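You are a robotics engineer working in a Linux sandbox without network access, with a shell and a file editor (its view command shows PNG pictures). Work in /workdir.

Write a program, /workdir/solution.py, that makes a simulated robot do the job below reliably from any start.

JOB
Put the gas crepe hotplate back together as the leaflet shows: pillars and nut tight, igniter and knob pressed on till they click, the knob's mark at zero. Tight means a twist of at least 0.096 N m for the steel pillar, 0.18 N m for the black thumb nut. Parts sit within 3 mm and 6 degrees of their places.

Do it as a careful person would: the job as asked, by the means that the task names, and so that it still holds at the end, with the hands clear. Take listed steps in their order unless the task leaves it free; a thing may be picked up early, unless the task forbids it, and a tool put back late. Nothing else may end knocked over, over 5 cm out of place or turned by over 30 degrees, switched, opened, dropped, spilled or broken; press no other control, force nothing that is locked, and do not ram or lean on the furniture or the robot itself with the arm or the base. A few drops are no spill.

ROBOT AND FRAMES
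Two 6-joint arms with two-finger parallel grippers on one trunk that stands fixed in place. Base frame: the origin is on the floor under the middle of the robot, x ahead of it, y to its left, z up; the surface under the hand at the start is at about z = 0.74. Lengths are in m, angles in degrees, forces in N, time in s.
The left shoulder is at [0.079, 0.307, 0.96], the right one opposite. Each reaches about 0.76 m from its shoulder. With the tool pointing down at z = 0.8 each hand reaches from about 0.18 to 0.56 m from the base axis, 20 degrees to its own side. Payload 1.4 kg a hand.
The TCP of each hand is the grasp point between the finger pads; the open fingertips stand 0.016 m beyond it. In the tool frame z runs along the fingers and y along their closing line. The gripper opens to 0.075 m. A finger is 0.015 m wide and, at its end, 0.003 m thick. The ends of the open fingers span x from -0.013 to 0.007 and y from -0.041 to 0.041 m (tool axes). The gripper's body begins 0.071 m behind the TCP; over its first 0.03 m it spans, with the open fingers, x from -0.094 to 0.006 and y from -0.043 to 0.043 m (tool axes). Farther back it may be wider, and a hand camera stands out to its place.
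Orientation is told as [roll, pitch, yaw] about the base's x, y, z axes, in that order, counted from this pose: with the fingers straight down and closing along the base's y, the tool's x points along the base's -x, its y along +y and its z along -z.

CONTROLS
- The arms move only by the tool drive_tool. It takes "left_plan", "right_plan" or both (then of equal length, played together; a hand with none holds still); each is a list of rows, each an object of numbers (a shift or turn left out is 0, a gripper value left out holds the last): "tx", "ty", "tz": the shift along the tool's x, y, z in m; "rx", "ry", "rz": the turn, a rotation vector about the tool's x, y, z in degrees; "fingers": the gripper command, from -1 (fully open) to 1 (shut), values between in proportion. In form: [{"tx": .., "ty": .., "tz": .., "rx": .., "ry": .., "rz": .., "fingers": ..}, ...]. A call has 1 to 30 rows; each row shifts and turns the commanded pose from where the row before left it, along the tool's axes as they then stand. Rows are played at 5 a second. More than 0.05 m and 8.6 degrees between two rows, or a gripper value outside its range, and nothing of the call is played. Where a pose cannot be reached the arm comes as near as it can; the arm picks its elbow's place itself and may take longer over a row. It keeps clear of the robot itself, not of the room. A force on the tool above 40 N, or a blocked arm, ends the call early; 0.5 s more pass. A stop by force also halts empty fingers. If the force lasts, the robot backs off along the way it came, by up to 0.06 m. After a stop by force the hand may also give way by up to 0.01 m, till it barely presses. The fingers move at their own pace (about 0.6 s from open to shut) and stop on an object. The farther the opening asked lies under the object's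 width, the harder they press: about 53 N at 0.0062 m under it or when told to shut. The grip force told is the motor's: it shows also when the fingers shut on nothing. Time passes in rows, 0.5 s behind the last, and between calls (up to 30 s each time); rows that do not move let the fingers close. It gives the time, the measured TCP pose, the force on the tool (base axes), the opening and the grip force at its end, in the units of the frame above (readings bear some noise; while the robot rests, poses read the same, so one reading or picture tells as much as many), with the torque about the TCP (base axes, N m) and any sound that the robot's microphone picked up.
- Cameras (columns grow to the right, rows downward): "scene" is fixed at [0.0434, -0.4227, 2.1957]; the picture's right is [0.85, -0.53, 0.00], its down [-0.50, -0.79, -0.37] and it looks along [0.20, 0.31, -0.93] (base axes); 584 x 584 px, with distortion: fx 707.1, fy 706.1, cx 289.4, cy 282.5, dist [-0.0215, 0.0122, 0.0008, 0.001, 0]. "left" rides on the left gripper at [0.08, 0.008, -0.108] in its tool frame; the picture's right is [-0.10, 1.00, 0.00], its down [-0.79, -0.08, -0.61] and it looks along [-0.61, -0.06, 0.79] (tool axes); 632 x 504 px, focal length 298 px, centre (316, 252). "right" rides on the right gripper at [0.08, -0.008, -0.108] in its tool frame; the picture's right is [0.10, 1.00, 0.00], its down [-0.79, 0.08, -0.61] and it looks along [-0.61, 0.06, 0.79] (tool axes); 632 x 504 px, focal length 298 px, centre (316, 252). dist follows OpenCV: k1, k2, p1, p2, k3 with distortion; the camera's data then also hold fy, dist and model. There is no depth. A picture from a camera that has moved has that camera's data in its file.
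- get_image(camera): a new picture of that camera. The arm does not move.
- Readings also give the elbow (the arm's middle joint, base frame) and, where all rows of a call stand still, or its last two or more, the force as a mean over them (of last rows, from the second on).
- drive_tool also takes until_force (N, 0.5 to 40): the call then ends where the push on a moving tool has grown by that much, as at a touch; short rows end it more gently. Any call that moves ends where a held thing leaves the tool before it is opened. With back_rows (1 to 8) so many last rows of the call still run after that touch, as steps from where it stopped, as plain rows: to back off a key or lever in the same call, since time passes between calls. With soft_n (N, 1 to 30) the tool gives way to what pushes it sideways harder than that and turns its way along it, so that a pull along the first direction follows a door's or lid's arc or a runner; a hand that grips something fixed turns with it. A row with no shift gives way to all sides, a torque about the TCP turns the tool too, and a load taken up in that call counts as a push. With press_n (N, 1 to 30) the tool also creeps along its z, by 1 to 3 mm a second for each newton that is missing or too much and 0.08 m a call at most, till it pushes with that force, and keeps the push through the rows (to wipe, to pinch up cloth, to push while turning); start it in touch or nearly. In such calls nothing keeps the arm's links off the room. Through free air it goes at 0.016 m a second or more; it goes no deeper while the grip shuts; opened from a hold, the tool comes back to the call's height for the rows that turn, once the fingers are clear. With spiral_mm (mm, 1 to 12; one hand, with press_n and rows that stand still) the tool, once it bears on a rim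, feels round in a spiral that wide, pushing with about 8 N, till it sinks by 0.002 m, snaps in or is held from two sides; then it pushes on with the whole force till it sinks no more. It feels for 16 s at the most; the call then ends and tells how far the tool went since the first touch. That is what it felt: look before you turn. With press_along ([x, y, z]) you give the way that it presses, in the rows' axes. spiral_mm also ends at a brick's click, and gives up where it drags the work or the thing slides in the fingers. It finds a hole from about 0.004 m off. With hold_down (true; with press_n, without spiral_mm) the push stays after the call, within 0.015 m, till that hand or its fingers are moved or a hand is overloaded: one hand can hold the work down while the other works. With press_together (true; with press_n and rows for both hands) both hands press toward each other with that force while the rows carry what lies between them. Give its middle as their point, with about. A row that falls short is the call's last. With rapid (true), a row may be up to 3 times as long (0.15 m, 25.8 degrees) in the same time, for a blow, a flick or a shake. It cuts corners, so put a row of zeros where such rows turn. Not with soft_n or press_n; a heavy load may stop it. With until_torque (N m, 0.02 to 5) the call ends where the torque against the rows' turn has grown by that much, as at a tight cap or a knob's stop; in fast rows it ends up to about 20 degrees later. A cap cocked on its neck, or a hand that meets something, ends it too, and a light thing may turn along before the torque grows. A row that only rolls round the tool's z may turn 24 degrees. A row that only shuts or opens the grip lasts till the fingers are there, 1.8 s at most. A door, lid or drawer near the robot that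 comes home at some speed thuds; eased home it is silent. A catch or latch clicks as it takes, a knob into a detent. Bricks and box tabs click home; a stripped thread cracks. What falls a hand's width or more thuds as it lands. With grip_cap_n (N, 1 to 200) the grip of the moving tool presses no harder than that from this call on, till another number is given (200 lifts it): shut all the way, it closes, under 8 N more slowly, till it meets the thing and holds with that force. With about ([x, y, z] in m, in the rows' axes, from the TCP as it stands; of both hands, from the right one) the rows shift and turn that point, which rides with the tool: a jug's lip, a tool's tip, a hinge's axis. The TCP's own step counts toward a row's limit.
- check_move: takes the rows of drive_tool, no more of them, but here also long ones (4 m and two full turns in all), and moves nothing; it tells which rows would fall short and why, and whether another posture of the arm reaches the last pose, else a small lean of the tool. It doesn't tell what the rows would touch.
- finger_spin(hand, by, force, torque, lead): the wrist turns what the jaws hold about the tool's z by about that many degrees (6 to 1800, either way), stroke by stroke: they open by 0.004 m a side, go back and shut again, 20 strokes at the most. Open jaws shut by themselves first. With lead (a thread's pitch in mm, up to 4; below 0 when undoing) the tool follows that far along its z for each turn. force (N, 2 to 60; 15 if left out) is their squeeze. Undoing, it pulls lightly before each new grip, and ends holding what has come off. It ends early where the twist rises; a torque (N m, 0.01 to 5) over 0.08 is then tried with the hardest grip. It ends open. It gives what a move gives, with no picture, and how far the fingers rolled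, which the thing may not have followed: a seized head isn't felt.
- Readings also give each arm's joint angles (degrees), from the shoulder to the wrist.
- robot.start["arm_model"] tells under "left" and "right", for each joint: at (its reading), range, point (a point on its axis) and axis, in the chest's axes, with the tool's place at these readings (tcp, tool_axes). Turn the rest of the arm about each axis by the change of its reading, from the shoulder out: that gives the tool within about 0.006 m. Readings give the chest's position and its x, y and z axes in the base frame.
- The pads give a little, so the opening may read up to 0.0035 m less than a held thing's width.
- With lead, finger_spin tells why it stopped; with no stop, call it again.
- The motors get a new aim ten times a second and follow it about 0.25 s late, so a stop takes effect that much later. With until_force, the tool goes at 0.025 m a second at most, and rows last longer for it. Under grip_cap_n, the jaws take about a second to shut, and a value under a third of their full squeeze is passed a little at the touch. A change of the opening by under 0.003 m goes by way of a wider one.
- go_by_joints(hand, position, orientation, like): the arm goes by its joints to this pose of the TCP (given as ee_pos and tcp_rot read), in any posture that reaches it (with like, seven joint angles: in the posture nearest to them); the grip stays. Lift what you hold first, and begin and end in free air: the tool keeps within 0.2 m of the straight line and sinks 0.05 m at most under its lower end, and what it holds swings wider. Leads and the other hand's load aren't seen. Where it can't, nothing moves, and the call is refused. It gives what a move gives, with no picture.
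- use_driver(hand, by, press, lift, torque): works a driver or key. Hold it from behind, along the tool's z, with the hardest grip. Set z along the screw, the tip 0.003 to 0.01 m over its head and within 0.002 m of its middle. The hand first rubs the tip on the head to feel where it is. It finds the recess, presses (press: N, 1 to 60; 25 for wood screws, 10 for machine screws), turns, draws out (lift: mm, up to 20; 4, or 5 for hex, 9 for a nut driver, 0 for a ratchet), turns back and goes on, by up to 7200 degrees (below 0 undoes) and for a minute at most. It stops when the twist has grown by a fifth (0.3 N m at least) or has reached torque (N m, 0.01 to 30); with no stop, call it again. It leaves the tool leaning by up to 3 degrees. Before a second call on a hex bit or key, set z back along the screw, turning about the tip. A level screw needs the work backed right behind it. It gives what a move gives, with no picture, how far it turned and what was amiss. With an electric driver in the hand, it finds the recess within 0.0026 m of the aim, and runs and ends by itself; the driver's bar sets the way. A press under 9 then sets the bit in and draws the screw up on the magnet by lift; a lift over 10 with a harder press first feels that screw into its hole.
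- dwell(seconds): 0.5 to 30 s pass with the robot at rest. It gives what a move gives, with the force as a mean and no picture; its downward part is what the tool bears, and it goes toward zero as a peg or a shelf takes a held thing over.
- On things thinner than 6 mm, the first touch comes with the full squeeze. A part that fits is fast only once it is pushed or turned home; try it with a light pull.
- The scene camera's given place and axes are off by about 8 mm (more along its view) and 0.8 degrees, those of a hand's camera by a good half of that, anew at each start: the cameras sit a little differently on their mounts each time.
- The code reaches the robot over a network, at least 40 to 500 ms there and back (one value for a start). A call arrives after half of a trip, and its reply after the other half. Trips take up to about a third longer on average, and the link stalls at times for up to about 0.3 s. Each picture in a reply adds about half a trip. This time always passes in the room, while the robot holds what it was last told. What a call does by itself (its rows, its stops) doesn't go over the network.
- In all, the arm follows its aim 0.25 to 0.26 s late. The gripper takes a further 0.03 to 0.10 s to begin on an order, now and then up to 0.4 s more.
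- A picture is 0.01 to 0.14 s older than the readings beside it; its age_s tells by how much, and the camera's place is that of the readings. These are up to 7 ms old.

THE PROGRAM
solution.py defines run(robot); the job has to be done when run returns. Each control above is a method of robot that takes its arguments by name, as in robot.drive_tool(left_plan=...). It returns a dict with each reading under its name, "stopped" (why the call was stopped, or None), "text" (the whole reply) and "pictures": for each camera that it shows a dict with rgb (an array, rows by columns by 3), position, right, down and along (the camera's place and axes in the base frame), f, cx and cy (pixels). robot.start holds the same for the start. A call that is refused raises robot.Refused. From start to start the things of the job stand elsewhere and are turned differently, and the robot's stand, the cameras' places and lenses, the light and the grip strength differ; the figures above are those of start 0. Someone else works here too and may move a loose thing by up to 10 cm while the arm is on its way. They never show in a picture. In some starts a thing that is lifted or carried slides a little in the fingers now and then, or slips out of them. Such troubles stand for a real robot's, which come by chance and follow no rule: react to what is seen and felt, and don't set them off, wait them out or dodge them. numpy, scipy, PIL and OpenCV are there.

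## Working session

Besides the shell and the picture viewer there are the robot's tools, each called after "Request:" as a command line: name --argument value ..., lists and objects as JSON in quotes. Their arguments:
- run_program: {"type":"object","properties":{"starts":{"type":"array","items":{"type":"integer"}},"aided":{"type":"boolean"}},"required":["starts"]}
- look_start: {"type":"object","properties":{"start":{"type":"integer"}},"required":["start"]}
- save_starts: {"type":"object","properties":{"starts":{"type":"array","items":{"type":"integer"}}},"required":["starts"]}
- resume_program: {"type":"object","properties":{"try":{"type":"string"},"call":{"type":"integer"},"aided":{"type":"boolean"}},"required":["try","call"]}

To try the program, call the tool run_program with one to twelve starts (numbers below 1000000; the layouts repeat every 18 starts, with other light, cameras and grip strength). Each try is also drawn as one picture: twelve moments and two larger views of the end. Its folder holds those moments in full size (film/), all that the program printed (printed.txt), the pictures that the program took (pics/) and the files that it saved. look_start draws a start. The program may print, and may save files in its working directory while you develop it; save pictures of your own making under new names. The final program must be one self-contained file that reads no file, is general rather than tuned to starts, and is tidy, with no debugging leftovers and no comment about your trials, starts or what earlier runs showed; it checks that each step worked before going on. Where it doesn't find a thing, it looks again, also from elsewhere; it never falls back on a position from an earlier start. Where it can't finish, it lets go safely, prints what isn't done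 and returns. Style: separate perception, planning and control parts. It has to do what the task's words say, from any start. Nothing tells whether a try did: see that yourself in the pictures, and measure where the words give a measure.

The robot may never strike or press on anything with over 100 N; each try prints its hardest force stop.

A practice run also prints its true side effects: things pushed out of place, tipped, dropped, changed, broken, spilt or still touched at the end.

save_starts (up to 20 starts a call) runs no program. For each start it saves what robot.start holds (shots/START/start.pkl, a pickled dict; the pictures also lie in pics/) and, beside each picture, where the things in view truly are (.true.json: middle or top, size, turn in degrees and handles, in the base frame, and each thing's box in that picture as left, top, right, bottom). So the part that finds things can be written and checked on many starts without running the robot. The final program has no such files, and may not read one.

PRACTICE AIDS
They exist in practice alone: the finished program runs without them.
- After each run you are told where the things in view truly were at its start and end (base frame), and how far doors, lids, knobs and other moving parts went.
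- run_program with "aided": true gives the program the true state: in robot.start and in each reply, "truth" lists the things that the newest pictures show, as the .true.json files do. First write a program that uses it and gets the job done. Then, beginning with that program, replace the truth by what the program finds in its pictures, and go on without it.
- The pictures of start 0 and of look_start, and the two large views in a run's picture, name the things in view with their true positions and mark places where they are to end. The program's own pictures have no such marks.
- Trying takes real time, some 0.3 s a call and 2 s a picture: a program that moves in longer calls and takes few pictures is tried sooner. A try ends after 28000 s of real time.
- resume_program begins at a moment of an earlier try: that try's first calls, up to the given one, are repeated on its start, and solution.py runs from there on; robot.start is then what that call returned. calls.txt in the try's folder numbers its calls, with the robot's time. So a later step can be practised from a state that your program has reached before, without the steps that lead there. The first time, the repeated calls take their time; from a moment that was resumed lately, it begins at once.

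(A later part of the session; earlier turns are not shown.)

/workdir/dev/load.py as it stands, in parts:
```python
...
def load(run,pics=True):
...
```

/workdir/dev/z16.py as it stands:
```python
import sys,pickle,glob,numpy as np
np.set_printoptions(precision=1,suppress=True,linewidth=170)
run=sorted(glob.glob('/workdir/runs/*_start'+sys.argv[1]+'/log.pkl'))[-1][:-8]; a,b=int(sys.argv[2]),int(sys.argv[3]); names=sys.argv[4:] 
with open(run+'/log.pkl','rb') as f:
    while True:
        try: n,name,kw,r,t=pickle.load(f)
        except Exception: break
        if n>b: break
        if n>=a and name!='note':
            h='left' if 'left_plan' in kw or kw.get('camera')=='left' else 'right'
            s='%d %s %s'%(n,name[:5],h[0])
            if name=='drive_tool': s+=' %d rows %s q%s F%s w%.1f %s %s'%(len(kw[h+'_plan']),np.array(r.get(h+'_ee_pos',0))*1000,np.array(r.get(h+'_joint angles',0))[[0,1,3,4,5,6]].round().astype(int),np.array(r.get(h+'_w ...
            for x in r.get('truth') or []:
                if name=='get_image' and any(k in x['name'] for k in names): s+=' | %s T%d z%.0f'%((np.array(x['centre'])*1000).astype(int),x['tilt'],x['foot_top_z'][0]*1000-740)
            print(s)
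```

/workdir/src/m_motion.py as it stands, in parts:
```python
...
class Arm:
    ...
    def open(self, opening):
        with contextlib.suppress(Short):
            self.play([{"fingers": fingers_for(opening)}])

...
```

```bash
cd /workdir; awk '$1>=700' runs/026_start215/trace.txt | cut -c1-165; echo; awk '$1>=470 && $1<=510' runs/026_start213/trace.txt | cut -c1-165
```

```text
700 1640s lookout True 0.75/134 [ 1.2  0.9  0.4  0.3 -0.2  0.2] off [ 0.4  0.4 10.8  0.2 -0.3] tru [-0.2 -0.6  0.8] T0 Y-85 z110 #141
702 1643s lookout True 0.80/146 [ 0.   0.7 -0.8  0.1  0.   0.1] off [-1.2  0.1  2.1  0.1  0. ] tru [0.3 0.1 1.1] T0 Y-85 z102 #142
705 1649s lookout True 0.73/146 [ 2.9 -2.3  5.  -1.   0.   0.7] off [ 0.6  1.   1.3 -0.1  0. ] tru [0.  0.1 0.3] T0 Y-84 z100 #143
705 1649s laid [ 0.6  1.   1.3 -0.1  0.   0.7] 
711 1661s check True 0.82/110 [ 1.1  2.   0.2 -0.1  0.1  2.7] tru [0.6 0.2 0.2] T0 Y-84 z101 #144
711 1661s == gas knob left True  cost 1.3 lean 20/20 [354.8  93.2 740.9]  
713 1667s watch 0.88/57 [ 1.5  0.3 -0.5  0.   0.  -0.5]  #145
715 1670s watch 0.84/55 [-0.4 -0.  -0.   0.1  0.  -0. ]  #146
717 1676s down [ 0.7 -0.4  1.1  0.  -0.1  0.1] q [ 32.4  34.4 110.7  32.4  70.6 -89.2] 
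718 1676s centre 0.75/57 [-0.3 -0.2 -0.1  0.2 -0.1 -0. ] #147
719 1678s grip 34.0 34.4 
720 1678s in hand 0.77|0.77/40 [-0.1 -0.4 -0.  -0.2  1.3  0.2]  apart 0.0 rise -0.0 #148
721 1679s lifted [-1.9  1.3 -3.3  0.1  0.2  0.1] [-0.6, -0.2, -0.7] 
724 1687s in hand 0.73|0.73/40 [-0.1 -0.   0.   0.   0.1  0.1]  apart 0.0 rise 0.0 #149
724 1687s sight True drift [-0.5 -0.6 -0.6 -0.   0.  -0. ] part [-1.1 -0.6 33.5  0.5  0.5 -0.1]  
727 1693s in hand 0.72|0.72/40 [-0.1  0.   0.1  0.2 -0.2  0.1]  apart 0.0 rise 0.1 #150
727 1693s sight True drift [-1.3 -1.7 -0.9 -0.  -0.  -0.1] part [-0.2 -1.1 21.1  0.2 -0.3 -0.1]  
729 1698s over [ 0.1  0.5 16.5 -0.1 -0.2  0.2] q [ 51.8  54.   60.2  50.1 107.7  52.6] 
730 1700s lower 7.5 [ 1.   0.3 10.4 -0.3  0.1  0. ]  
731 1702s lower 1.4 [ 1.2 -0.1  1.1 -0.6 -0.   0.1]  
732 1703s lower -7.9 [ 0.8 -0.6 -0.4 -0.4 -0.1 -0. ]  
733 1705s bear [-0.3 -0.9 -1.6 -0.1  0.2 -0.2] snap 
737 1710s check True 0.49/43 [ 0.   0.4 -0.7  0.   0.   4.7]  #151
737 1710s !! the gas knob sits askew 
737 1710s == gas knob left True  cost 2.3 lean 20/20 [395.5 -92.4 780.2]  
739 1714s watch 0.47/57 [ 1.8  1.3 -0.8 -0.   0.  -0.3]  #152
741 1717s watch 0.51/43 [ 0.1 -0.2  0.3  0.  -0.  -0.3]  #153
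742 1720s down [-0.3  0.7  0.4 -0.  -0.2  0.1] q [ 51.6  57.2  58.4  50.7 107.6  56.8] 
743 1720s centre 0.58/57 [ 0.1 -0.2  1.  -0.1  0.   0. ] #154
744 1722s grip 34.1 34.1 
745 1722s in hand 0.66|0.68/39 [ 0.3 -0.2 -0.  -0.2  0.6 -0.2]  apart 0.3 rise -0.3 #155
746 1723s lifted [-0.2  0.4 -6.   0.2  0.1  0.1] [0.9, -3.0, -1.4] 
748 1728s in hand 0.72|0.72/39 [ 0.  -0.1 -0.  -0.2  0.  -0.2]  apart 0.0 rise -0.0 #156
748 1728s sight True drift [-0.2 -0.2 -1.  -0.1  0.  -0.1] part [-0.8 -0.4 35.4  0.   0.4 -0.5]  
751 1733s in hand 0.66|0.69/38 [ 0.1 -0.   0.  -0.1 -0.4 -0.2]  apart 1.0 rise -0.7 #157
751 1733s sight True drift [-0.3 -0.8 -0.6 -0.1  0.  -0.1] part [-0.7  0.1 19.  -0.1 -0.3 -0. ]  
752 1736s over [ 0.4  0.6 15.9 -0.   0.1  0.2] q [ 51.8  56.1  56.6  53.1 107.4  53.5] 
753 1738s lower 6.9 [ 0.5 -0.6 11.5 -0.3 -0.1 -0.1]  
754 1739s bear [-0.2 -0.3  7.5 -0.  -0.1 -0. ]  
755 1741s lower -1.5 [ 0.5 -0.3  1.4 -0.2 -0.2  0.2]  
756 1743s lower -7.6 [ 0.5 -1.  -0.  -0.4 -0.4 -0.2]  
757 1744s bear [ 0.5 -0.5 -0.9 -0.2 -0.2 -0.1] snap 
761 1750s check True 0.53/43 [ 0.   0.6 -0.6  0.  -0.   2.4]  #158

471 1128s in hand 0.64|0.64/232 [-0.1 -0.   0.  -0.2 -0.  -0. ]  apart 0.2 rise 0.1 #74
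471 1128s sight True drift [-1.7 -0.2 -1.3 -0.1  0.2  0. ] part [ 2.   0.8 42.5  0.1 -0.6  0. ] tru [ 0.3 -0.1 -0.5] T0 Y-147 z105 
473 1134s over [-0.6  0.4 33.2 -0.1  0.2 -0.1] q [33.5 60.8 40.4 47.1 90.2 -0.7] 
474 1136s lower 24.2 [ 1.4 -0.7 25.   0.2 -0.2 -0.2]  
475 1138s lower 16.0 [ 1.6 -0.1 17.9  0.2 -0.3 -0.2]  
476 1139s lower 8.9 [-0.1  0.  12.4  0.  -0.  -0.1]  
477 1141s lower 3.4 [-1.2  0.1  3.6  0.  -0.  -0.1]  
478 1143s lower -5.4 [ 0.5  0.2  0.6  0.3 -0.2 -0.1]  
479 1145s bear [-0.4 -1.   0.1  0.1 -0.1  0. ]  
483 1150s check True 0.63/241 [-0.1 -0.3  0.5 -0.2 -0.   0.2] tru [ 0.3 -0.2  0.5] T0 Y-147 z64 #75
483 1150s == black thumb nut right False  cost 10.5 lean 54/54 [ 772.6 -208.2  740.2] [380.  120.  740.2] 
485 1158s watch 0.81/40 [ 2.  -2.4  1.  -0.  -0.  -0. ] tru [ 2.1 -2.4  1. ] T0 Y-150 z0 #76
488 1163s watch 0.88/40 [-0.5  0.3  0.6  0.   0.1  0. ] tru [ 1.6 -2.1  1.5] T0 Y-150 z0 #77
491 1172s down [ 2.7 -0.5  6.3  0.1 -0.5 -0.1] q [ 7.2 82.8 31.9  8.7 87.8 -3. ] 
491 1172s !! the fingers do not get round a black thumb nut 
500 1188s body 3 3 [562.9  20.4 740.3] 3.2181103332415546 
500 1188s == black thumb nut right False drag cost 9.6 lean 57/57 [ 774.2 -210.3  741.8] [ 719.6 -217.2  741.8] 
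502 1199s watch 0.73/42 [-2.  -1.  -0.7  0.  -0.   0. ] tru [-0.2 -3.6  0.9] T0 Y-150 z0 #78
504 1202s watch 0.78/40 [-0.5  0.6  0.2  0.1  0.1 -0. ] tru [-0.6 -3.   1. ] T0 Y-150 z0 #79
507 1211s down [ 1.   0.2  0.1  0.1 -0.2  0.2] q [ 11.2  82.   45.   -6.5  90.7 -90.7] 
508 1212s drag from [0.  0.2 0.5 0.  0.1 0.1] [-1.3, 0.3, 3.4] 
509 1212s pic #80
510 1218s drag to [-52.   -6.6   1.4   0.2  -0.4   0.2] [-54.6  -6.9   0. ] [1.1, -1.4, 2.3] 
```

```bash
cd /workdir; for s in $(seq 212 223); do echo "== $s"; awk '/== baking/{f=1} /== gas/{f=0} f' runs/026_start$s/trace.txt | grep -E "laid|check" | cut -c1-140;  done; python3 dev/z16.py 214 0 900 burner | grep "|" | awk '{print $1,$4,$5,$6,$7,$8,$9}' | uniq -f1 | tail -4; grep "burner .*yaw" runs/026_start214/trace.txt | cut -c1-130 | head -20
```

```text
== 212
664 1650s laid [ 0.1  0.9  0.4 -0.1  0.   0.2] 
670 1664s check True 0.79/115 [-0.   1.4 -0.2  0.2 -0.3  0.5] tru [ 0.3 -0.4 -0.2] T0 Y-91 z101 #140
== 213
847 1977s laid [ 0.3  0.9 -0.2  0.   0.1  0.5] 
853 1990s check True 0.67/159 [ 0.1  1.2  0.2 -0.1 -0.   1. ] tru [ 0.6 -0.7  0.2] T0 Y-86 z101 #168
== 214
778 1854s laid [-0.1  0.9  0.2 -0.   0.2  0.1] 
784 1869s check True 0.85/87 [ 0.1  1.2  0.1  0.1 -0.4 -0.2] tru [-0.6 -0.2  0.1] T0 Y91 z101 #166
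== 215
694 1626s laid [ 1.   1.4  0.7 -0.   0.1  0.5] 
705 1649s laid [ 0.6  1.   1.3 -0.1  0.   0.7] 
711 1661s check True 0.82/110 [ 1.1  2.   0.2 -0.1  0.1  2.7] tru [0.6 0.2 0.2] T0 Y-84 z101 #144
== 216
611 1576s laid [ 1.1  0.9  0.2 -0.2  0.3  0.9] 
617 1589s check True 0.79/122 [ 0.8  1.7 -0.1  0.1 -0.1  0.7] tru [ 0.3 -0.1 -0.1] T0 Y-92 z101 #138
== 217
654 1580s laid [-0.4  0.6 -0.6  0.1  0.1  0.5] 
660 1594s check True 0.73/88 [-1.5  0.6 -0.4  0.2  0.6  1.2] tru [ 1.2 -0.5 -0.4] T0 Y-89 z101 #131
== 218
1088 2420s laid [ 1.7  4.1 -1.1 -0.3 -0.4  0. ] 
1099 2445s laid [-0.7 -0.5  0.5 -0.3  0.1  0. ] 
1105 2458s check True 0.68/154 [ 0.4 -0.1 -0.2 -0.2 -0.2  1.3] tru [ 0.8  0.6 -0.2] T0 Y-87 z101 #163
== 219
780 1791s laid [-0.5  1.4 -0.2  0.  -0.1  0.1] 
788 1805s check True 0.73/123 [-1.7  1.7  0.5 -0.1 -0.2 -0.5] tru [-0.3 -0.3  0.5] T0 Y-90 z101 #158
818 1863s laid [-1.  -1.4  0.8  0.5  0.3 -0.1] 
829 1885s laid [-0.1 -1.5  0.4 -0.1 -0.1  0.1] 
835 1897s check True 0.74/158 [ 0.1 -1.8  0.2  0.1 -0.  -0.2] tru [ 0.6 -0.8  0.2] T0 Y-90 z101 #173
== 220
645 1511s laid [ 0.5  1.7 -0.1  0.   0.   0.9] 
656 1533s laid [ 0.1 -0.4  0.2 -0.   0.1 -0.2] 
662 1545s check True 0.75/121 [-0.3  1.4 -0.1 -0.  -0.3 -0.4] tru [ 0.1  0.4 -0.1] T0 Y-90 z101 #138
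== 221
603 1412s laid [1.4 0.7 0.3 0.  0.1 0.6] 
613 1430s laid [-1.9  0.4  0.3  0.   0.2  0.1] 
623 1446s laid [-0.2 -0.3  0.3  0.1  0.2  0. ] 
629 1459s check True 0.89/84 [-0.4  0.1  0.2  0.2 -0.1 -0.2] tru [ 0.  -0.3  0.2] T0 Y-91 z101 #144
== 222
681 1836s laid [ 2.   0.2 -0.1 -0.1 -0.3  0.1] 
692 1860s laid [ 0.6 -0.6 -0.  -0.3 -0.1  0.5] 
698 1875s check True 0.84/89 [ 0.9 -0.1 -0.4  0.  -0.1  1.6] tru [ 0.4  0.2 -0.4] T0 Y-91 z101 #154
== 223
678 1548s laid [ 1.1  0.6  0.6 -0.1  0.1  0.4] 
684 1562s check True 0.78/90 [ 1.1  1.3  0.1 -0.1 -0.2  0.4] tru [0.5 0.4 0.1] T0 Y-90 z101 #142
380 | [554 176 862] T1 z111
382 | [557 177 850] T0 z99
395 | [557 176 814] T0 z64
483 | [558 176 814] T0 z64
484 1257s burner 0.72/229 [ 0.3 -0.3  0.  -0.   0.1  2.3] yaw 32.2 tru [-0.1  0.5  0. ] T0 Y-86 z64 #73
496 1284s burner 0.71/69 [-0.  -0.5 -0.  -0.  -0.   0.1] yaw 32.3 tru [-0.5  0.2 -0. ] T0 Y-86 z64 #79
498 1286s burner 0.61/56 [-0.2 -0.4  0.  -0.  -0.  -0.1] yaw 32.2 tru [-0.7  0.3  0. ] T0 Y-86 z64 #81
520 1328s burner 0.73/130 [ 0.5 -0.5  0.1  0.   0.1  0.3] yaw 32.5 tru [-0.   0.3  0.1] T0 Y-86 z64 #88
522 1331s burner 0.73/122 [ 0.4 -0.4  0.   0.   0.1  0. ] yaw 32.5 tru [-0.   0.3  0. ] T0 Y-86 z64 #90
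543 1372s burner 0.71/90 [ 0.2 -0.5 -0.   0.  -0.  -0.3] yaw 32.2 tru [-0.3  0.2 -0. ] T0 Y-86 z64 #97
546 1378s burner 0.71/79 [ 0.  -0.5  0.1  0.  -0.  -0.1] yaw 32.1 tru [-0.5  0.2  0.1] T0 Y-86 z64 #99
603 1497s burner 0.77/63 [ 0.2 -0.1  0.1 -0.   0.   0.3] yaw 32.4 tru [-0.3  0.6  0.1] T0 Y-86 z64 #114
605 1500s burner 0.75/55 [ 0.2 -0.2  0.  -0.   0.   0. ] yaw 32.4 tru [-0.3  0.5  0. ] T0 Y-86 z64 #116
631 1551s burner 0.85/98 [ 0.3 -0.3  0.4 -0.  -0.1 -0.1] yaw 32.3 tru [-0.3  0.4  0.4] T0 Y-86 z64 #123
633 1554s burner 0.71/75 [ 0.4 -0.4  0.4 -0.1 -0.1 -0.1] yaw 32.2 tru [-0.2  0.3  0.4] T0 Y-86 z64 #125
712 1721s burner 0.84/85 [ 0.3 -0.1  0.  -0.   0.1  0.2] yaw 32.4 tru [-0.2  0.7  0. ] T0 Y-86 z64 #146
714 1724s burner 0.80/77 [ 0.4 -0.2  0.1 -0.   0.   0. ] yaw 32.4 tru [-0.1  0.6  0.1] T0 Y-86 z64 #148
```

```bash
cd /workdir; awk '$1>=95 && $1<=150' runs/026_start218/trace.txt | grep -v "fallen\|stroke " | cut -c1-165; echo ...;  awk '$1>=245 && $1<=275' runs/026_start218/trace.txt | grep -v "fallen\|stroke " | cut -c1-165; python3 dev/z16.py 218 100 133 pillar | cut -c1-190 | sed -n 14,34p
```

```text
95 193s watch 0.60/45 [-0.7  0.1  1.8  0.   0.  -0. ] tru [7.8 3.4 1.8] T0 Y167 z12 #1
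97 196s watch 0.52/51 [-0.1 -0.9 -0.2 -0.2  0.1 -0. ] tru [7.7 2.6 1.6] T0 Y167 z12 #2
99 202s down [ 0.3 -0.7  0.2 -0.1 -0.1 -0. ] q [  2.1  28.3 148.  -58.6  91.7   2.6] 
100 202s centre 0.61/38 [-0.5  0.1  0.2 -0.1 -0.   0. ] #3
101 204s grip 16.9 36.7 
102 204s in hand 0.56|0.85/23 [-0.2  0.6 -2.8  0.4  0.2  0. ] SLID apart 6.9 rise -2.8 #4
103 206s lifted [-6.3  0.6 -9.5  0.1  1.9  0. ] [1.0, -0.5, -2.8] 
106 213s in hand 0.93|0.93/41 [0.2 0.  0.1 0.  0.4 0. ]  apart 0.0 rise 0.1 #5
106 213s sight True drift [-1.  0. -1.  0. -0.  0.] part [-7.1  3.5 23.8  1.1  2.1  0.1] tru [ 2.6 -2.1  0.8] T2 Y149 z63 
109 219s in hand 0.93|0.93/41 [-0.2 -0.  -0.  -0.   0.2 -0. ]  apart 0.0 rise -0.0 #6
109 219s sight True drift [-1.   0.2 -1.1  0.1  0.1  0. ] part [-2.   0.  16.5  0.1  0.6  0. ] tru [ 1.8 -2.   0.5] T0 Y149 z56 
112 228s over [ 0.5  0.6 14.8 -0.1  0.1  0.1] q [21.8 70.8 44.9  0.8 92.9  3.7] 
113 230s lower 5.8 [ 3.6  0.5 12.3 -0.2 -0.7  0.1]  
114 231s bear [-1.2  1.4  4.5  0.3  0.5  0. ]  
115 233s lower -4.5 [ 1.4 -0.   3.8  0.1  0.1  0.1]  
116 235s bear [0.9 0.4 3.3 0.2 0.1 0. ]  
119 241s strokes left 350.0 335.0 65.0 
121 244s watch 0.31/37 [-0.2 -0.2 -0.4 -0.   0.   0. ] tru [ 0.2 -2.1 -2.2] T0 Y149 z43 #7
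121 244s !! a steel pillar is not where it was 
130 258s body 3 3 [637.6  16.1 741.2] 1.6548539361099903 
131 258s check True 0.75/17 [0.1 0.1 0.9 0.  0.  0. ] tru [ 0.5 -2.  -0.9] T0 Y149 z43 #8
131 258s strokes left 350.0 335.0 65.0 
133 262s watch 0.32/42 [-0.3  0.3 -0.4 -0.   0.   0. ] tru [ 0.2 -1.8 -2.2] T0 Y149 z43 #9
133 262s !! a steel pillar is not where it was 
142 276s body 3 3 [637.7  17.1 741.4] 1.8534190599104932 
143 276s check True 0.75/21 [0.1 0.1 0.9 0.  0.  0. ] tru [ 0.5 -1.7 -0.9] T0 Y149 z43 #10
143 276s strokes left 355.0 335.0 65.0 
145 281s sight True [-0.9 -1.  -0.8 -0.1  0.1 -0. ] 
148 287s sight True [-2.1 -1.2 -0.3 -0.1 -0.1 -0. ] 
149 291s down [ 0.1 -0.7 -0.6  0.1  0.  -0.1] q [ 25.6  78.6  31.8   9.  110.1  11.7] 
...
256 538s !! a steel pillar is not where it was 
265 552s body 3 3 [640.2  16.9 741.4] 1.2195980501541044 
266 552s check True 0.75/13 [-0.  -0.1  0.1 -0.   0.   0. ] tru [ 0.4 -2.3  1.3] T0 Y-105 z40 #11
266 552s strokes left 350.0 335.0 65.0 
268 557s sight True [-0.9 -0.8 -0.9 -0.1  0.  -0. ] 
270 560s sight True [-1.6 -0.9 -0.5 -0.1 -0.1 -0. ] 
271 564s down [-0.6  0.6  0.5  0.1 -0.3 -0. ] q [ 24.2  75.7  37.9   4.4 103.9   8.3] 
113 drive l 6 rows [724.6  40.7 844.7] q[22 71 45 -1 93  4] F[-4  0 -1] w16.9  
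114 drive l 5 rows [720.8  41.  837.4] q[22 72 46  0 93  4] F[ 4 -1  1] w16.9  
115 drive l 6 rows [723.   39.8 836.5] q[22 72 45  0 93  4] F[-7  2  0] w16.9  
116 drive l 5 rows [722.6  40.1 836.1] q[22 72 45  0 93  4] F[ 6 -2  0] w16.9  
117 drive l 7 rows [722.6  39.4 837. ] q[22 72 44  0 93  4] F[ 3 -1  0] w16.9  
118 drive l 1 rows [724.4  38.5 839.2] q[22 72 44 -1 93  4] F[ 1  0 -1] w30.0  
119 drive l 11 rows [727.8  37.  902.8] q[22 68 40  6 93  4] F[ 0 -1 -1] w30.0  
120 drive l 11 rows [719.5  38.6 919.8] q[ 24  67  37  12 105   9] F[ 1 -2  2] w30.0  
121 get_i l | [596 432 774] T0 z0 | [493 357 774] T0 z0 | [729  33 817] T0 z43
122 drive l 1 rows [719.2  37.4 920.1] q[ 25  67  37  12 105   9] F[1 0 0] w30.0  
123 drive l 1 rows [719.2  37.4 920.1] q[ 25  67  37  12 105   9] F[0 0 0] w30.0  
124 drive l 11 rows [707.   41.1 971.5] q[ 25  62  34  20 105   9] F[-1  0  0] w30.0  
125 drive l 9 rows [529.6  51.4 883.8] q[28 45 65 42 89  2] F[ 3 -1 -1] w75.1  
126 get_i l | [596 432 774] T0 z0 | [493 357 774] T0 z0 | [729  33 817] T0 z43
127 drive l 10 rows [542.  124.  927.9] q[ 15  52  43  70  64 -52] F[-2  0  0] w75.1  
128 get_i l | [596 432 774] T0 z0 | [493 357 774] T0 z0 | [729  33 817] T0 z43
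129 drive l 10 rows [467.6  80.6 900.3] q[ 28  21 103  18  89   2] F[ 2 -1  0] w75.1  
130 get_i l | [596 432 774] T0 z0 | [493 357 774] T0 z0 | [729  33 817] T0 z43
131 get_i l | [596 432 774] T0 z0 | [493 357 774] T0 z0 | [729  33 817] T0 z43
132 drive l 17 rows [717.2  37.3 909.2] q[ 25  68  35  14 105   9] F[-1  1  0] w30.1  
133 get_i l | [596 432 774] T0 z0 | [493 357 774] T0 z0 | [729  33 817] T0 z43
```

```bash
cd /workdir; awk '$1>=640 && $1<=860' runs/026_start218/trace.txt | grep -v "fallen" | awk '/stroke /{n++; if(n%5) next} 1' | cut -c1-165
```

```text
640 1414s down [0.4 1.  0.4 0.1 0.1 0.2] q [-31.9  56.4  74.   32.2  47.3 -64.5] 
641 1414s centre 0.70/214 [-0.1 -0.7 -0.6  0.   0.  -0. ] #68
642 1415s grip 33.8 53.0 
643 1415s in hand 0.70|0.70/213 [-0.1 -0.5 -0.3  0.  -0.1 -0.1]  apart 0.1 rise -0.3 #69
646 1422s lifted [-0.4  2.1 -7.8  0.4  0.4  0.1] [-1.4, 1.3, -5.1] 
649 1431s in hand 0.67|0.67/213 [-0.   0.  -0.   0.1  0.1  0. ]  apart 0.1 rise -0.0 #70
649 1431s sight True drift [-2.4  0.4 -2.4 -0.1 -0.1  0. ] part [-7.2 -0.9 56.   0.3 -0.3  0.2] tru [-0.8  0.7 -0. ] T0 Y33 z119 
652 1437s retake [ 0.1 -1.2 -1.7] [-0.1 -0.1  0.4 -0.2 -0.1 -0. ] 
654 1438s in hand 0.69|0.69/213 [ 0.1  0.  -0.  -0.1 -0.1  0. ]  apart 0.1 rise -0.0 #71
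654 1438s sight True drift [-4.3 -0.1 -1.7 -0.2  0.1  0.1] part [-4.4 -3.9 38.  -0.1  0.1 -0.2] tru [-2.9  0.8  1. ] T0 Y32 z100 
657 1447s over [ 0.  -0.5 33.8  0.   0.   0.1] q [28.7 69.  30.3 35.  86.   0.1] 
658 1449s lower 24.8 [-0.8 -0.3 22.9 -0.1  0.2 -0. ]  
659 1451s lower 13.9 [-0.8 -0.3 13.6  0.1  0.1 -0.1]  
660 1453s lower 4.6 [ 0.5 -0.2 15.5  0.3 -0.3 -0.1]  
661 1454s bear [-4.1  1.   5.1 -0.3  0.8  0.1]  
662 1456s lower -3.9 [-1.5  0.   0.6  0.1  0.2 -0. ]  
663 1458s bear [-2.  -0.6 -0.1 -0.   0.3 -0.1]  
667 1464s check True 0.69/228 [-0.2 -0.2  0.6  0.  -0.1  0.2] tru [0.2 0.6 0.6] T0 Y32 z64 #72
667 1464s == black thumb nut right True  cost 8.5 lean 44/44 [ 714.6 -400.5  741. ]  
669 1469s watch 0.91/40 [-1.5  0.5 -0.1 -0.   0.  -0. ] tru [-5.6 -3.2 -0.4] T0 Y109 z0 #73
672 1475s watch 0.84/40 [0.1 0.5 0.2 0.1 0.  0. ] tru [-5.5 -2.6 -0.3] T0 Y109 z0 #74
675 1484s down [-1.9  0.4 -5.1  0.   0.4 -0.1] q [-8.  72.3 49.  13.6 89.8  3.1] 
675 1484s !! the fingers do not get round a black thumb nut 
684 1498s body 3 3 [640.3  17.6 741.4] 1.151981129118606 
684 1498s == black thumb nut right True  cost 11.5 lean 44/44 [ 713.1 -399.5  741.1]  
686 1504s watch 0.88/40 [-0.4 -1.1  0.2 -0.   0.  -0. ] tru [-6.1 -3.5 -0.1] T0 Y109 z0 #75
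689 1509s watch 0.81/40 [ 0.3  0.7 -0.7  0.  -0.   0. ] tru [-5.8 -2.8 -0.8] T0 Y109 z0 #76
692 1518s down [-2.   1.5 -5.1  0.1  0.4  0.1] q [-8.  72.3 49.  13.6 89.6  3. ] 
692 1518s !! the fingers do not get round a black thumb nut 
701 1533s body 3 3 [640.3  17.9 741.4] 1.128812374512563 
701 1533s == black thumb nut right True  cost 13.1 lean 50/50 [ 713.  -399.9  740.6]  
703 1540s watch 0.81/40 [ 0.5  1.8  0.4  0.  -0.  -0. ] tru [-5.4 -1.3 -0.4] T0 Y109 z0 #77
705 1542s watch 0.84/40 [-0.1  0.9 -0.2  0.   0.   0. ] tru [-5.5 -0.4 -0.5] T0 Y109 z0 #78
708 1552s down [-0.5  1.  -1.3  0.   0.2  0.1] q [-13.4  73.   49.5  11.6  63.2 -21.5] 
709 1552s centre 0.69/38 [-0.5 -0.6  0.8  0.   0.1 -0. ] #79
710 1553s grip 26.8 36.7 
711 1553s in hand 0.70|0.70/21 [-0.  -0.1  0.   0.   0.   0. ]  apart 0.1 rise 0.0 #80
712 1555s lifted [-2.   1.2 -8.6  0.1  0.5  0. ] [3.2, -0.4, -1.3] 
715 1563s in hand 0.83|0.83/21 [-0.  -0.1 -0.1 -0.1  0.   0. ]  apart 0.0 rise -0.1 #81
715 1563s sight True drift [-0.1 -0.4 -0.7 -0.1 -0.  -0. ] part [-0.7  1.1 36.  -0.2  0.1  0. ] tru [ 0.8  1.8 -0. ] T0 Y130 z118 
717 1566s in hand 0.83|0.83/21 [ 0.  -0.1  0.1 -0.   0.3  0. ]  apart 0.0 rise 0.1 #82
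717 1566s sight True drift [-1.   0.5 -0.2 -0.1  0.1  0. ] part [-1.3  0.6 20.9 -0.2  0.3  0.2] tru [0.2 2.3 0.9] T0 Y130 z102 
720 1574s over [-0.   0.7 15.   0.  -0.1 -0. ] q [26.8 59.4 55.3 14.1 76.8 -7.2] 
721 1576s lower 6.0 [ 4.  -0.8 13.6  0.6 -1.  -0.3]  
722 1578s bear [ 0.1 -1.1 11.9 -0.1 -0.1 -0.2]  
723 1580s lower 2.9 [ 3.1 -0.6 12.9  0.2 -0.9 -0.3]  
724 1581s bear [-1.1 -2.6 12.2 -0.5  0.5 -0.3]  
725 1584s dab [0.8 1.5] [0.2 0.2] [ 0.6  0.2 11.8] 
726 1586s   pressed [-0.4  0.2 11.1 -0.2  0.4 -0.3]  
727 1589s dab [1.8 1.9] [1.  0.6] [ 1.6  2.1 14.3] 
728 1591s   pressed [ 1.2 -1.2 11.9 -0.2  0.5 -0.3]  
729 1594s dab [1.7 3.2] [1. 1.] [ 3.1  2.  12.2] 
730 1595s   pressed [ 2.2  0.6 11.8 -0.4  0.2 -0.3]  
731 1598s dab [0.7 3.5] [0.6 1. ] [ 0.9  2.6 13.7] 
733 1602s lower -2.7 [-1.1 -1.4  5.9 -0.1  0.4 -0.1]  
734 1604s bear [-1.8 -1.2  5.2 -0.4  0.6 -0.2]  
734 1604s   pressed [-1.1  2.2  5.2 -0.4  0.6 -0.2]  
737 1610s strokes left 370.0 295.0 50.0 
740 1620s sight True [-0.4 -1.4 -0.6 -0.1  0.1 -0. ] 
742 1623s sight True [-0.9 -1.3 -0.2 -0.1  0.  -0. ] 
745 1632s down [ 0.1 -0.4  2.5 -0.1  0.  -0. ] q [ 30.9  66.8  41.3  33.5 120.3  32.5] 
755 1671s stroke 375 False 0 0.08 [-0.  -4.   3.1  0.  -0.   0.2] 25.7 39.4 snap  z87 
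765 1712s stroke 750 False 0 -0.01 [ 0.6 -3.9  3.   0.7  0.3  0.4] 26.6 40.1 snap  z86 
775 1752s stroke 1125 False 0 0.01 [ 0.4 -4.7  0.7  1.2  0.3  0.3] 26.6 41.2 snap  z85 
785 1794s stroke 1500 False 0 0.15 [ 2.  -5.9  1.2  0.7  0.5  0.5] 25.4 36.8 snap  z84 
786 1798s !! a black thumb nut is not where it was 
789 1802s !! the left arm stopped: row 1 (row 1: the arm is stretched; short by 0.007 m and 0.0 degrees) 
798 1815s body 3 3 [640.9  18.2 741.4] 1.489567395049903 
798 1815s strokes left 370.0 295.0 50.0 
800 1820s sight True [ 0.1  0.1 -0.3 -0.  -0.   0. ] 
802 1822s sight True [-0.3 -0.6 -0.9 -0.   0.1 -0. ] 
804 1829s down [-0.2  0.6 -1.5 -0.1  0.2  0. ] q [ 30.9  67.2  41.1  33.7 120.4  32.9] 
814 1870s stroke 1875 False 0 0.08 [ 0.1 -3.   2.2  0.1 -0.3  0.9] 25.6 39.7 snap  z83 
824 1913s turn stop stopped in row 7 (left hand): the torque grew by the amoun 
824 1913s stroke 2212 True 0 -0.04 [ 0.6 -1.1 -0.   0.7  0.  -1.4] 25.7 52.9 snap  z82 
826 1918s turn stop stopped in row 3 (left hand): the torque grew by the amoun 
830 1922s check True 0.78/38 [-0.1  0.1 -0.3 -0.  -0.  -0. ] tru [ 0.4  0.8 -0.3] T0 Y115 z82 #83
831 1922s burner 0.77/166 [ 0.2  0.1  0.3 -0.1 -0.1 13.8] yaw 44.0 tru [0.7 0.8 0.3] T0 Y46 z64 #84
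831 1922s strokes left 370.0 295.0 50.0 
833 1928s retake [0.8 1.4 0. ] [-0.1  0.2 -0.3  0.2 -0.  -0. ] 
835 1929s sight True [ 0.1  1.  -0.6  0.2 -0.   0. ] 
837 1932s sight True [-0.2  1.1 -0.7  0.1 -0.   0. ] 
839 1938s down [ 0.5  0.3  2.4 -0.1 -0.1  0.1] q [ 17.3  68.   39.1  34.8  55.5 -31.3] 
845 1946s burner 0.77/178 [-0.   0.   0.3 -0.1 -0.1  0.1] yaw 44.0 tru [0.5 0.8 0.3] T0 Y46 z64 #85
845 1946s == turn burner left [  5.3  13.4   0.    0.    0.  -14. ] 1.5441300296963125 
847 1950s sight True [ 0.1  0.9 -0.   0.   0.   0. ] 
849 1953s sight True [0.2 0.5 0.2 0.  0.  0.2] 
852 1962s down [-1.   0.4 -3.1 -0.   0.4 -0.1] q [26.4 62.2 48.2 43.  94.7 12.4] 
853 1964s grip 23.1 13.1 
854 1967s turned burner [ 0.3 -0.2 -0.   0.2 -0.1  0.4] [  5.8  14.8   0.    0.   -0.  -14. ] 
858 1972s burner 0.81/171 [ 0.4 -0.3  0.3 -0.  -0.   0.8] yaw 30.8 tru [-0.1  0.4  0.3] T0 Y33 z64 #86
858 1972s strokes left 370.0 295.0 50.0 
860 1977s sight True [-0.  -0.3 -0.4  0.   0.  -0. ] 
```

```bash
cd /workdir; python3 dev/z16.py 218 668 677 nut | cut -c1-170; python3 dev/z16.py 218 689 693 nut | cut -c1-170; python3 dev/z16.py 213 488 492 nut | cut -c1-170; python3 - <<'EOF'
import pickle
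with open('/workdir/runs/026_start218/log.pkl','rb') as f:
    while True:
        e=pickle.load(f)
        if e[0] in (673,674,675) and e[1]=='drive_tool':
            print(e[0],e[3]['text'][:330].replace('\n',' / ')); 
            import numpy as np
            r=e[2]['right_plan']; print(np.round(np.sum([[x.get(k,0) for k in ('tx','ty','tz','rx','ry','rz')] for x in r],0)*[1000,1000,1000,1,1,1],1))
        if e[0]>675: break
EOF
```

```text
668 drive r 19 rows [ 706.7 -390.2  844.3] q[-8 66 43 25 90  3] F[-4  2  0] w38.9  
669 get_i r | [ 713 -386  748] T0 z0
670 drive r 10 rows [ 708.  -389.   811.9] q[-8 68 47 20 90  3] F[ 1 -1  1] w38.9  
671 drive r 10 rows [ 706.  -389.9  805.5] q[-8 68 47 19 90  3] F[2 0 2] w38.9  
672 get_i r | [ 713 -386  748] T0 z0
673 drive r 14 rows [ 706.1 -389.8  767.6] q[-8 72 49 14 90  3] F[-1  1  0] w38.9  
674 drive r 10 rows [ 708.1 -388.2  768.6] q[-8 72 49 14 90  3] F[-2  0  0] w38.9  
675 drive r 10 rows [ 704.9 -388.4  762.9] q[-8 72 49 13 90  3] F[1 0 0] w38.9  
676 drive r 1 rows [ 703.9 -388.3  762.8] q[-8 72 50 13 90  3] F[-3  1  0] w38.9  
677 drive r 1 rows [ 704.1 -388.3  763.1] q[-8 72 50 13 90  3] F[-1  1  1] w38.9  
689 get_i r | [ 713 -386  748] T0 z0
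690 drive r 14 rows [ 707.5 -391.6  769.1] q[-8 72 48 14 90  3] F[1 1 0] w38.8  
691 drive r 10 rows [ 706.4 -387.8  765.4] q[-8 72 49 14 90  3] F[-1  0  0] w38.8  
692 drive r 10 rows [ 705.  -387.5  762.8] q[-8 72 49 13 90  3] F[1 1 0] w38.8  
693 drive r 1 rows [ 705.  -387.4  762.6] q[-8 72 49 13 90  3] F[ 2 -1  1] w38.8  
488 get_i r | [ 766 -206  748] T0 z0
489 drive r 14 rows [ 755.8 -207.9  764.5] q[ 7 83 34  8 88 -3] F[-2  0  0] w39.1  
490 drive r 10 rows [ 756.2 -205.7  770.6] q[ 7 83 33  9 88 -3] F[-2 -1  0] w39.1  
491 drive r 10 rows [ 759.6 -207.5  776. ] q[ 7 82 32  8 88 -3] F[ 8  1 -2] w39.1  
492 drive r 1 rows [ 760.8 -206.5  778.4] q[ 7 83 32  8 88 -3] F[12  1 -3] w39.1  
673 time_s: 1478.3 / left_ee_pos: [0.2381, 0.4492, 0.9805] / left_tcp_rot: [-0.5, 3.4, 42.3] / left_wrist_force: [1.3, 0.4, -0.7] / left_moment: [-0.01, -0.06, 0.02] / left_width: 0.0751 / left_gripper_force: 0.0 / left_joint angles: [-40.7, 4.0, 0.0, 101.0, 78.4, 89.4, 1.6] / left_elbow: [0.0904, 0.3241, 1.2229] / right_ee_pos: [0.7061, -0.3898, 0.7
[27.2 -0.8 27.  -0.1 -0.2 -0. ]
674 time_s: 1481.0 / left_ee_pos: [0.2381, 0.4492, 0.9805] / left_tcp_rot: [-0.5, 3.4, 42.3] / left_wrist_force: [-0.1, 0.2, -0.3] / left_moment: [0.02, 0.02, -0.02] / left_width: 0.0751 / left_gripper_force: 0.1 / left_joint angles: [-40.7, 4.0, 0.0, 101.0, 78.4, 89.4, 1.6] / left_elbow: [0.0904, 0.3241, 1.2229] / right_ee_pos: [0.7081, -0.3882, 0.7
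[-0.4  1.  -0.2 -0.2  0.  -0.2]
675 time_s: 1483.6 / left_ee_pos: [0.2381, 0.4492, 0.9805] / left_tcp_rot: [-0.5, 3.4, 42.3] / left_wrist_force: [0.1, 0.3, 0.1] / left_moment: [-0.01, 0.0, 0.02] / left_width: 0.0751 / left_gripper_force: 0.0 / left_joint angles: [-40.7, 4.0, 0.0, 101.0, 78.4, 89.4, 1.6] / left_elbow: [0.0904, 0.3241, 1.2229] / right_ee_pos: [0.7049, -0.3884, 0.7629
[ 0.9 -0.5 -0.5  0.1  0.2  0.1]
```

```bash
cd /workdir; f(){ awk -v a=$2 -v b=$3 '$1>=a && $1<=b' runs/026_start$1/trace.txt | grep -v "fallen\|stroke \|examine\|watch\|centre" | cut -c1-150; echo; }; f 214 562 603; f 214 676 706; f 222 236 290; f 222 574 610; f 221 320 350
```

```text
565 1425s down [-0.4 -0.1 -2.1 -0.1  0.2 -0.1] q [  26.3   70.3   46.7   61.1   98.9 -103.6] 
567 1427s grip 24.8 31.9 
568 1427s in hand 0.83|0.83/27 [-0.6  0.2  0.2 -0.2  1.6  0. ]  apart 0.0 rise 0.2 #104
569 1430s !! the right arm stopped: stopped in row 4 (right hand): the held thing left the tool; the commanded pose is now the measured one 
570 1430s !! the right arm stopped: stopped in row 1 (right hand): the held thing left the tool; the commanded pose is now the measured one 
579 1445s search brass flame cap 3 [ 579.9 -118.8  740.4] 0.0 tru [ 1.  -1.3 -0.1] T0 Y144 z0 
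587 1458s ends [41.44, -15.86] [46.44, -15.86] [ 579.8 -118.7  748.4] [-0. -0.  1.] 
587 1458s == brass flame cap left True  cost 0.5 lean 10/10 [ 387.  -115.5  740.4]  
596 1483s down [-0.9  1.5 -2.3  0.1  0.1 -0. ] q [  59.8   67.3   52.2   58.3   99.2 -101. ] 
598 1484s grip 25.0 30.6 
599 1484s in hand 0.74|0.74/26 [-0.1  0.2  0.2 -0.2  0.5  0. ]  apart 0.0 rise 0.2 #112
600 1486s lifted [-0.6  1.8 -7.   0.6  0.3  0. ] [-0.1, 0.1, -1.5] 
603 1497s in hand 0.46|0.73/24 [-0.8  0.2  0.5 -0.1 -3.6 -0. ] SLID apart 3.3 rise 0.5 #113
603 1497s sight True drift [ 0.3  1.2 -0.6  0.2  0.   0.1] part [-2.1  0.1 30.   4.   0.6  0.1] tru [ 0.1  0.3 -0.6] T2 Y-11 z105 
603 1497s burner 0.77/63 [ 0.2 -0.1  0.1 -0.   0.   0.3] yaw 32.4 tru [-0.3  0.6  0.1] T0 Y-86 z64 #114

677 1649s grip 24.8 31.4 
678 1649s in hand 0.56|0.65/30 [-1.2  0.5 -0.4  0.2  0.2 -0. ]  apart 1.0 rise -1.9 #136
679 1651s lifted [-1.3  1.6 -5.8  0.4  0.5  0.1] [-3.7, 2.3, -1.6] 
680 1653s !! the left arm stopped: stopped in row 7 (left hand): the held thing left the tool; the commanded pose is now the measured one 
690 1672s search brass flame cap 3 [378.3  -9.6 740.4] 0.0 tru [ 0.4 -0.1 -0.1] T0 Y132 z0 
698 1688s ends [44.88, -16.33] [49.88, -16.33] [378.1 -10.  749.3] [0. 0. 1.] 
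698 1688s == brass flame cap left True  cost 0.1 lean 0/0 [378.  -10.  741.4]  
706 1711s down [ 1.  -0.8  0.8 -0.1 -0.2 -0.2] q [41.1 57.4 69.1 53.3 89.6 40.3] 

237 704s grip 2.7 49.8 
238 704s in hand 0.30|0.61/83 [ 8.2 -0.5 -2.1  0.1 -0.7 -5.1] SLID apart 24.3 rise -2.1 #32
239 707s lifted [-0.4  0.3 -3.   0.4  0.3  0.1] [-0.2, -0.4, -0.5] 
240 708s !! the left arm stopped: stopped in row 1 (left hand): the held thing left the tool; the commanded pose is now the measured one 
250 730s search blue drip shield 3 [469.4 -46.4 741.1] 0.0 tru [-0.9 -1.   0. ] T0 Y-88 z0 
250 730s == blue drip shield left True  cost 1.1 lean 8/8 [469.4 -46.4 741.1]  
257 752s down [ 0.3 -0.7  1.8 -0.2  0.  -0.1] q [  43.6   45.5   91.7   34.2   89.7 -100.4] 
259 754s grip 2.4 50.5 
260 754s in hand 0.51|0.51/68 [ 0.9 -1.1 -0.9 -0.5  0.3 -0.8]  apart 6.5 rise -3.1 #36
261 756s lifted [ -6.7   7.8 -11.7   1.8   1.9   0.1] [3.8, -4.6, -4.2] 
264 765s in hand 0.52|0.64/83 [-0.4 -0.4 -0.8 -0.8  0.3  0.2]  apart 6.5 rise -0.9 #37
264 765s sight True drift [-0.3 -1.9 -0.4 -0.2  0.  -0. ] part [-1.1 -5.  71.4 -1.6  0.8  0.2] tru [1.5 1.6 0.4] T1 Y40 z109 
266 769s in hand 0.51|0.63/83 [ 0.1 -0.1 -0.1 -0.1  0.  -0. ]  apart 6.6 rise -0.3 #38
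266 769s sight True drift [-0.4 -1.4 -0.3 -0.1 -0.   0. ] part [ 0.4 -0.4 60.1 -0.3  0.2 -0.1] tru [0.9 1.  0.1] T0 Y40 z99 
269 779s over [ 0.8 -0.3 59.9 -0.1 -0.  -0. ] q [ 29.1  52.3  55.2  74.6 100.6  12.7] 
270 781s lower 50.9 [-1.   1.5 51.8  0.1  0.2  0.3]  
271 783s lower 42.8 [-0.4  1.5 41.1  0.2  0.2 -0. ]  
272 785s lower 32.1 [ 0.6 -1.  33.5  0.  -0.4 -0.2]  
273 787s lower 24.5 [ 0.7  0.9 25.   0.1 -0.3 -0.1]  
274 790s lower 16.0 [ 0.2  0.9 17.9  0.3 -0.2 -0.1]  
275 792s lower 8.9 [ 0.8 -0.7  8.1  0.1 -0.5 -0.1]  
276 794s lower -0.9 [ 1.   0.6  1.5  0.2 -0.3 -0.1]  
277 796s lower -7.5 [ 1.1  0.7  0.5  0.1 -0.4 -0.3]  
278 798s bear [ 0.2 -0.4  0.  -0.4  0.1 -0.4]  
282 804s check True 0.95/76 [-0.6  0.3  0.5  0.1 -0.5 -0.3] tru [-0.2  0.5  0.5] T0 Y39 z40 #39
282 804s == copper sleeve right False  cost 3.0 lean 10/10 [ 598.  -222.9  741.1] [300.   80.  741.1] 
289 829s down [ 0.7  0.8  1.4 -0.  -0.1 -0.2] q [  16.4   70.    46.1   59.9   99.7 -103.3] 

576 1600s check True 0.77/52 [-0.2  0.1  0.3  0.  -0.  -0. ] tru [-0.4  0.4 -0.3] T0 Y-24 z76 #115
576 1600s == brass flame cap right False  cost 2.5 lean 0/0 [ 431.3 -281.2  741.1] [300.   80.  741.1] 
580 1611s !! a brass flame cap is not where it was 
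589 1628s search brass flame cap 3 [ 349.8 -238.2  741.1] 0.0 tru [-1.6 -0.9 -0.1] T0 Y105 z0 
597 1646s ends [32.68, -26.64] [37.68, -26.64] [ 349.  -237.7  749.5] [-0. -0.  1.] 
597 1646s == brass flame cap left True  cost 2.8 lean 30/30 [ 349.  -237.7  741.6]  
605 1671s down [ 0.6  0.5 -0.2 -0.  -0.   0.2] q [62.  74.7 36.5 37.9 92.  -1.7] 
607 1673s grip 24.4 31.9 
608 1673s in hand 0.68|0.71/30 [-0.3  0.2  0.1 -0.  -1.9 -0. ]  apart 0.7 rise 0.2 #125
609 1676s lifted [-1.1  4.5 -9.   1.   0.5  0.2] [6.4, -11.5, -1.7] 

320 785s check True 0.83/242 [ 0.  -0.5  0.4 -0.1  0.  -0. ] tru [0.5 0.1 0.4] T0 Y-151 z64 #49
320 785s == black thumb nut right True  cost 1.1 lean 20/20 [ 444.4 -296.   741.1]  
325 796s !! a black thumb nut is not where it was 
334 808s search black thumb nut 3 [ 403.7 -208.9  741.1] 0.0 tru [-1.6  1.   0. ] T0 Y-97 z0 
342 827s ends [85.89, 1.56] [90.89, 1.56] [ 403.9 -210.7  748.9] [-0.  0.  1.] 
342 827s == black thumb nut right True  cost 1.1 lean 20/20 [ 403.9 -210.7  740.9]  
347 839s down [-0.2 -1.1 -0.3 -0.3 -0.  -0.1] q [ 4.8 51.8 86.9 53.9 77.  42.2] 
349 840s grip 27.0 34.9 
350 840s in hand 0.73|0.73/19 [-0.1  0.   0.1  0.   0.1  0. ]  apart 0.0 rise 0.1 #59
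```

```bash
cd /workdir; for f in runs/02[346]_start*/trace.txt; do s=$(echo $f | sed 's/.*start\([0-9]*\).*/\1/'); k=$(awk '/== gas/{f=1} f' $f | grep "check" | sed 's/.*\[\(.*\)\].*/\1/;' | head -0); k=$(awk '/== gas/{f=1} f' $f | grep "check" | grep -o "/[0-9]* \[[^]]*\]" | awk '{print $NF}' | tr -d ']' | tr '\n' ' '); b=$(awk '/== star/{f=1} /== black/{f=0} f' $f | grep "check" | grep -o "/[0-9]* \[[^]]*\]" | awk '{print $NF}' | tr -d ']'| tr '\n' ' '); n=$(awk '/== black/{f=1} /== brass/{f=0} f' $f | grep -o "yaw [-0-9.]*" | awk '{printf "%.1f ", ($2+360)%60-30}'); echo "$s knob $k | burner $b | after nut $n"; done
```

```text
181 knob -1.3  | burner -0.2  | after nut -0.1 
182 knob  | burner 0.4  | after nut 4.5 0.1 
183 knob -0.3  | burner -0.1  | after nut -0.9 
184 knob 0.2  | burner 0.3  | after nut 0.2 
185 knob  | burner -0.3  | after nut -0.2 
186 knob -0.2  | burner -0.3  | after nut -0.4 
188 knob -0.3  | burner 0.1  | after nut -0.3 
192 knob  | burner -0.1  | after nut -0.2 
193 knob  | burner 0.2  | after nut 
195 knob -0.5  | burner   | after nut 0.2 
196 knob -1.2 -0.6 1.4  | burner -0.2  | after nut -0.4 
197 knob   | burner 0.3  | after nut 24.0 
200 knob   | burner -0.1  | after nut 14.4 14.4 0.5 0.4 
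201 knob -0.2  | burner   | after nut -0.2 
202 knob -0.2  | burner -0.1  | after nut 0.0 
203 knob  | burner -0.1  | after nut -0.1 
204 knob 1.4  | burner   | after nut -0.1 
205 knob 2.2  | burner 0.2  | after nut 0.1 
206 knob  | burner  | after nut 
207 knob 2.8  | burner 0.4  | after nut 0.3 
208 knob 0.9  | burner   | after nut 0.0 
209 knob 2.8  | burner 0.2  | after nut 0.1 
210 knob   | burner 0.2  | after nut 0.0 
211 knob  | burner  | after nut 
212 knob 0.5  | burner   | after nut 0.1 
213 knob 1.6  | burner 0.2  | after nut 14.4 14.3 -0.3 -0.2 
214 knob 1.8  | burner   | after nut 2.2 
215 knob 4.7 2.4  | burner 0.1  | after nut 0.1 
216 knob 1.2  | burner -0.1  | after nut -0.1 
217 knob 0.6  | burner 0.5  | after nut 0.4 
218 knob 1.6  | burner 0.2  | after nut 14.0 14.0 0.8 0.7 
219 knob 1.8  | burner -0.1  | after nut 0.0 
220 knob -0.4  | burner -0.2  | after nut 0.0 
221 knob 1.5  | burner   | after nut -0.3 
222 knob 1.6  | burner 0.2  | after nut 0.0 
223 knob   | burner 0.3  | after nut 0.3 
```

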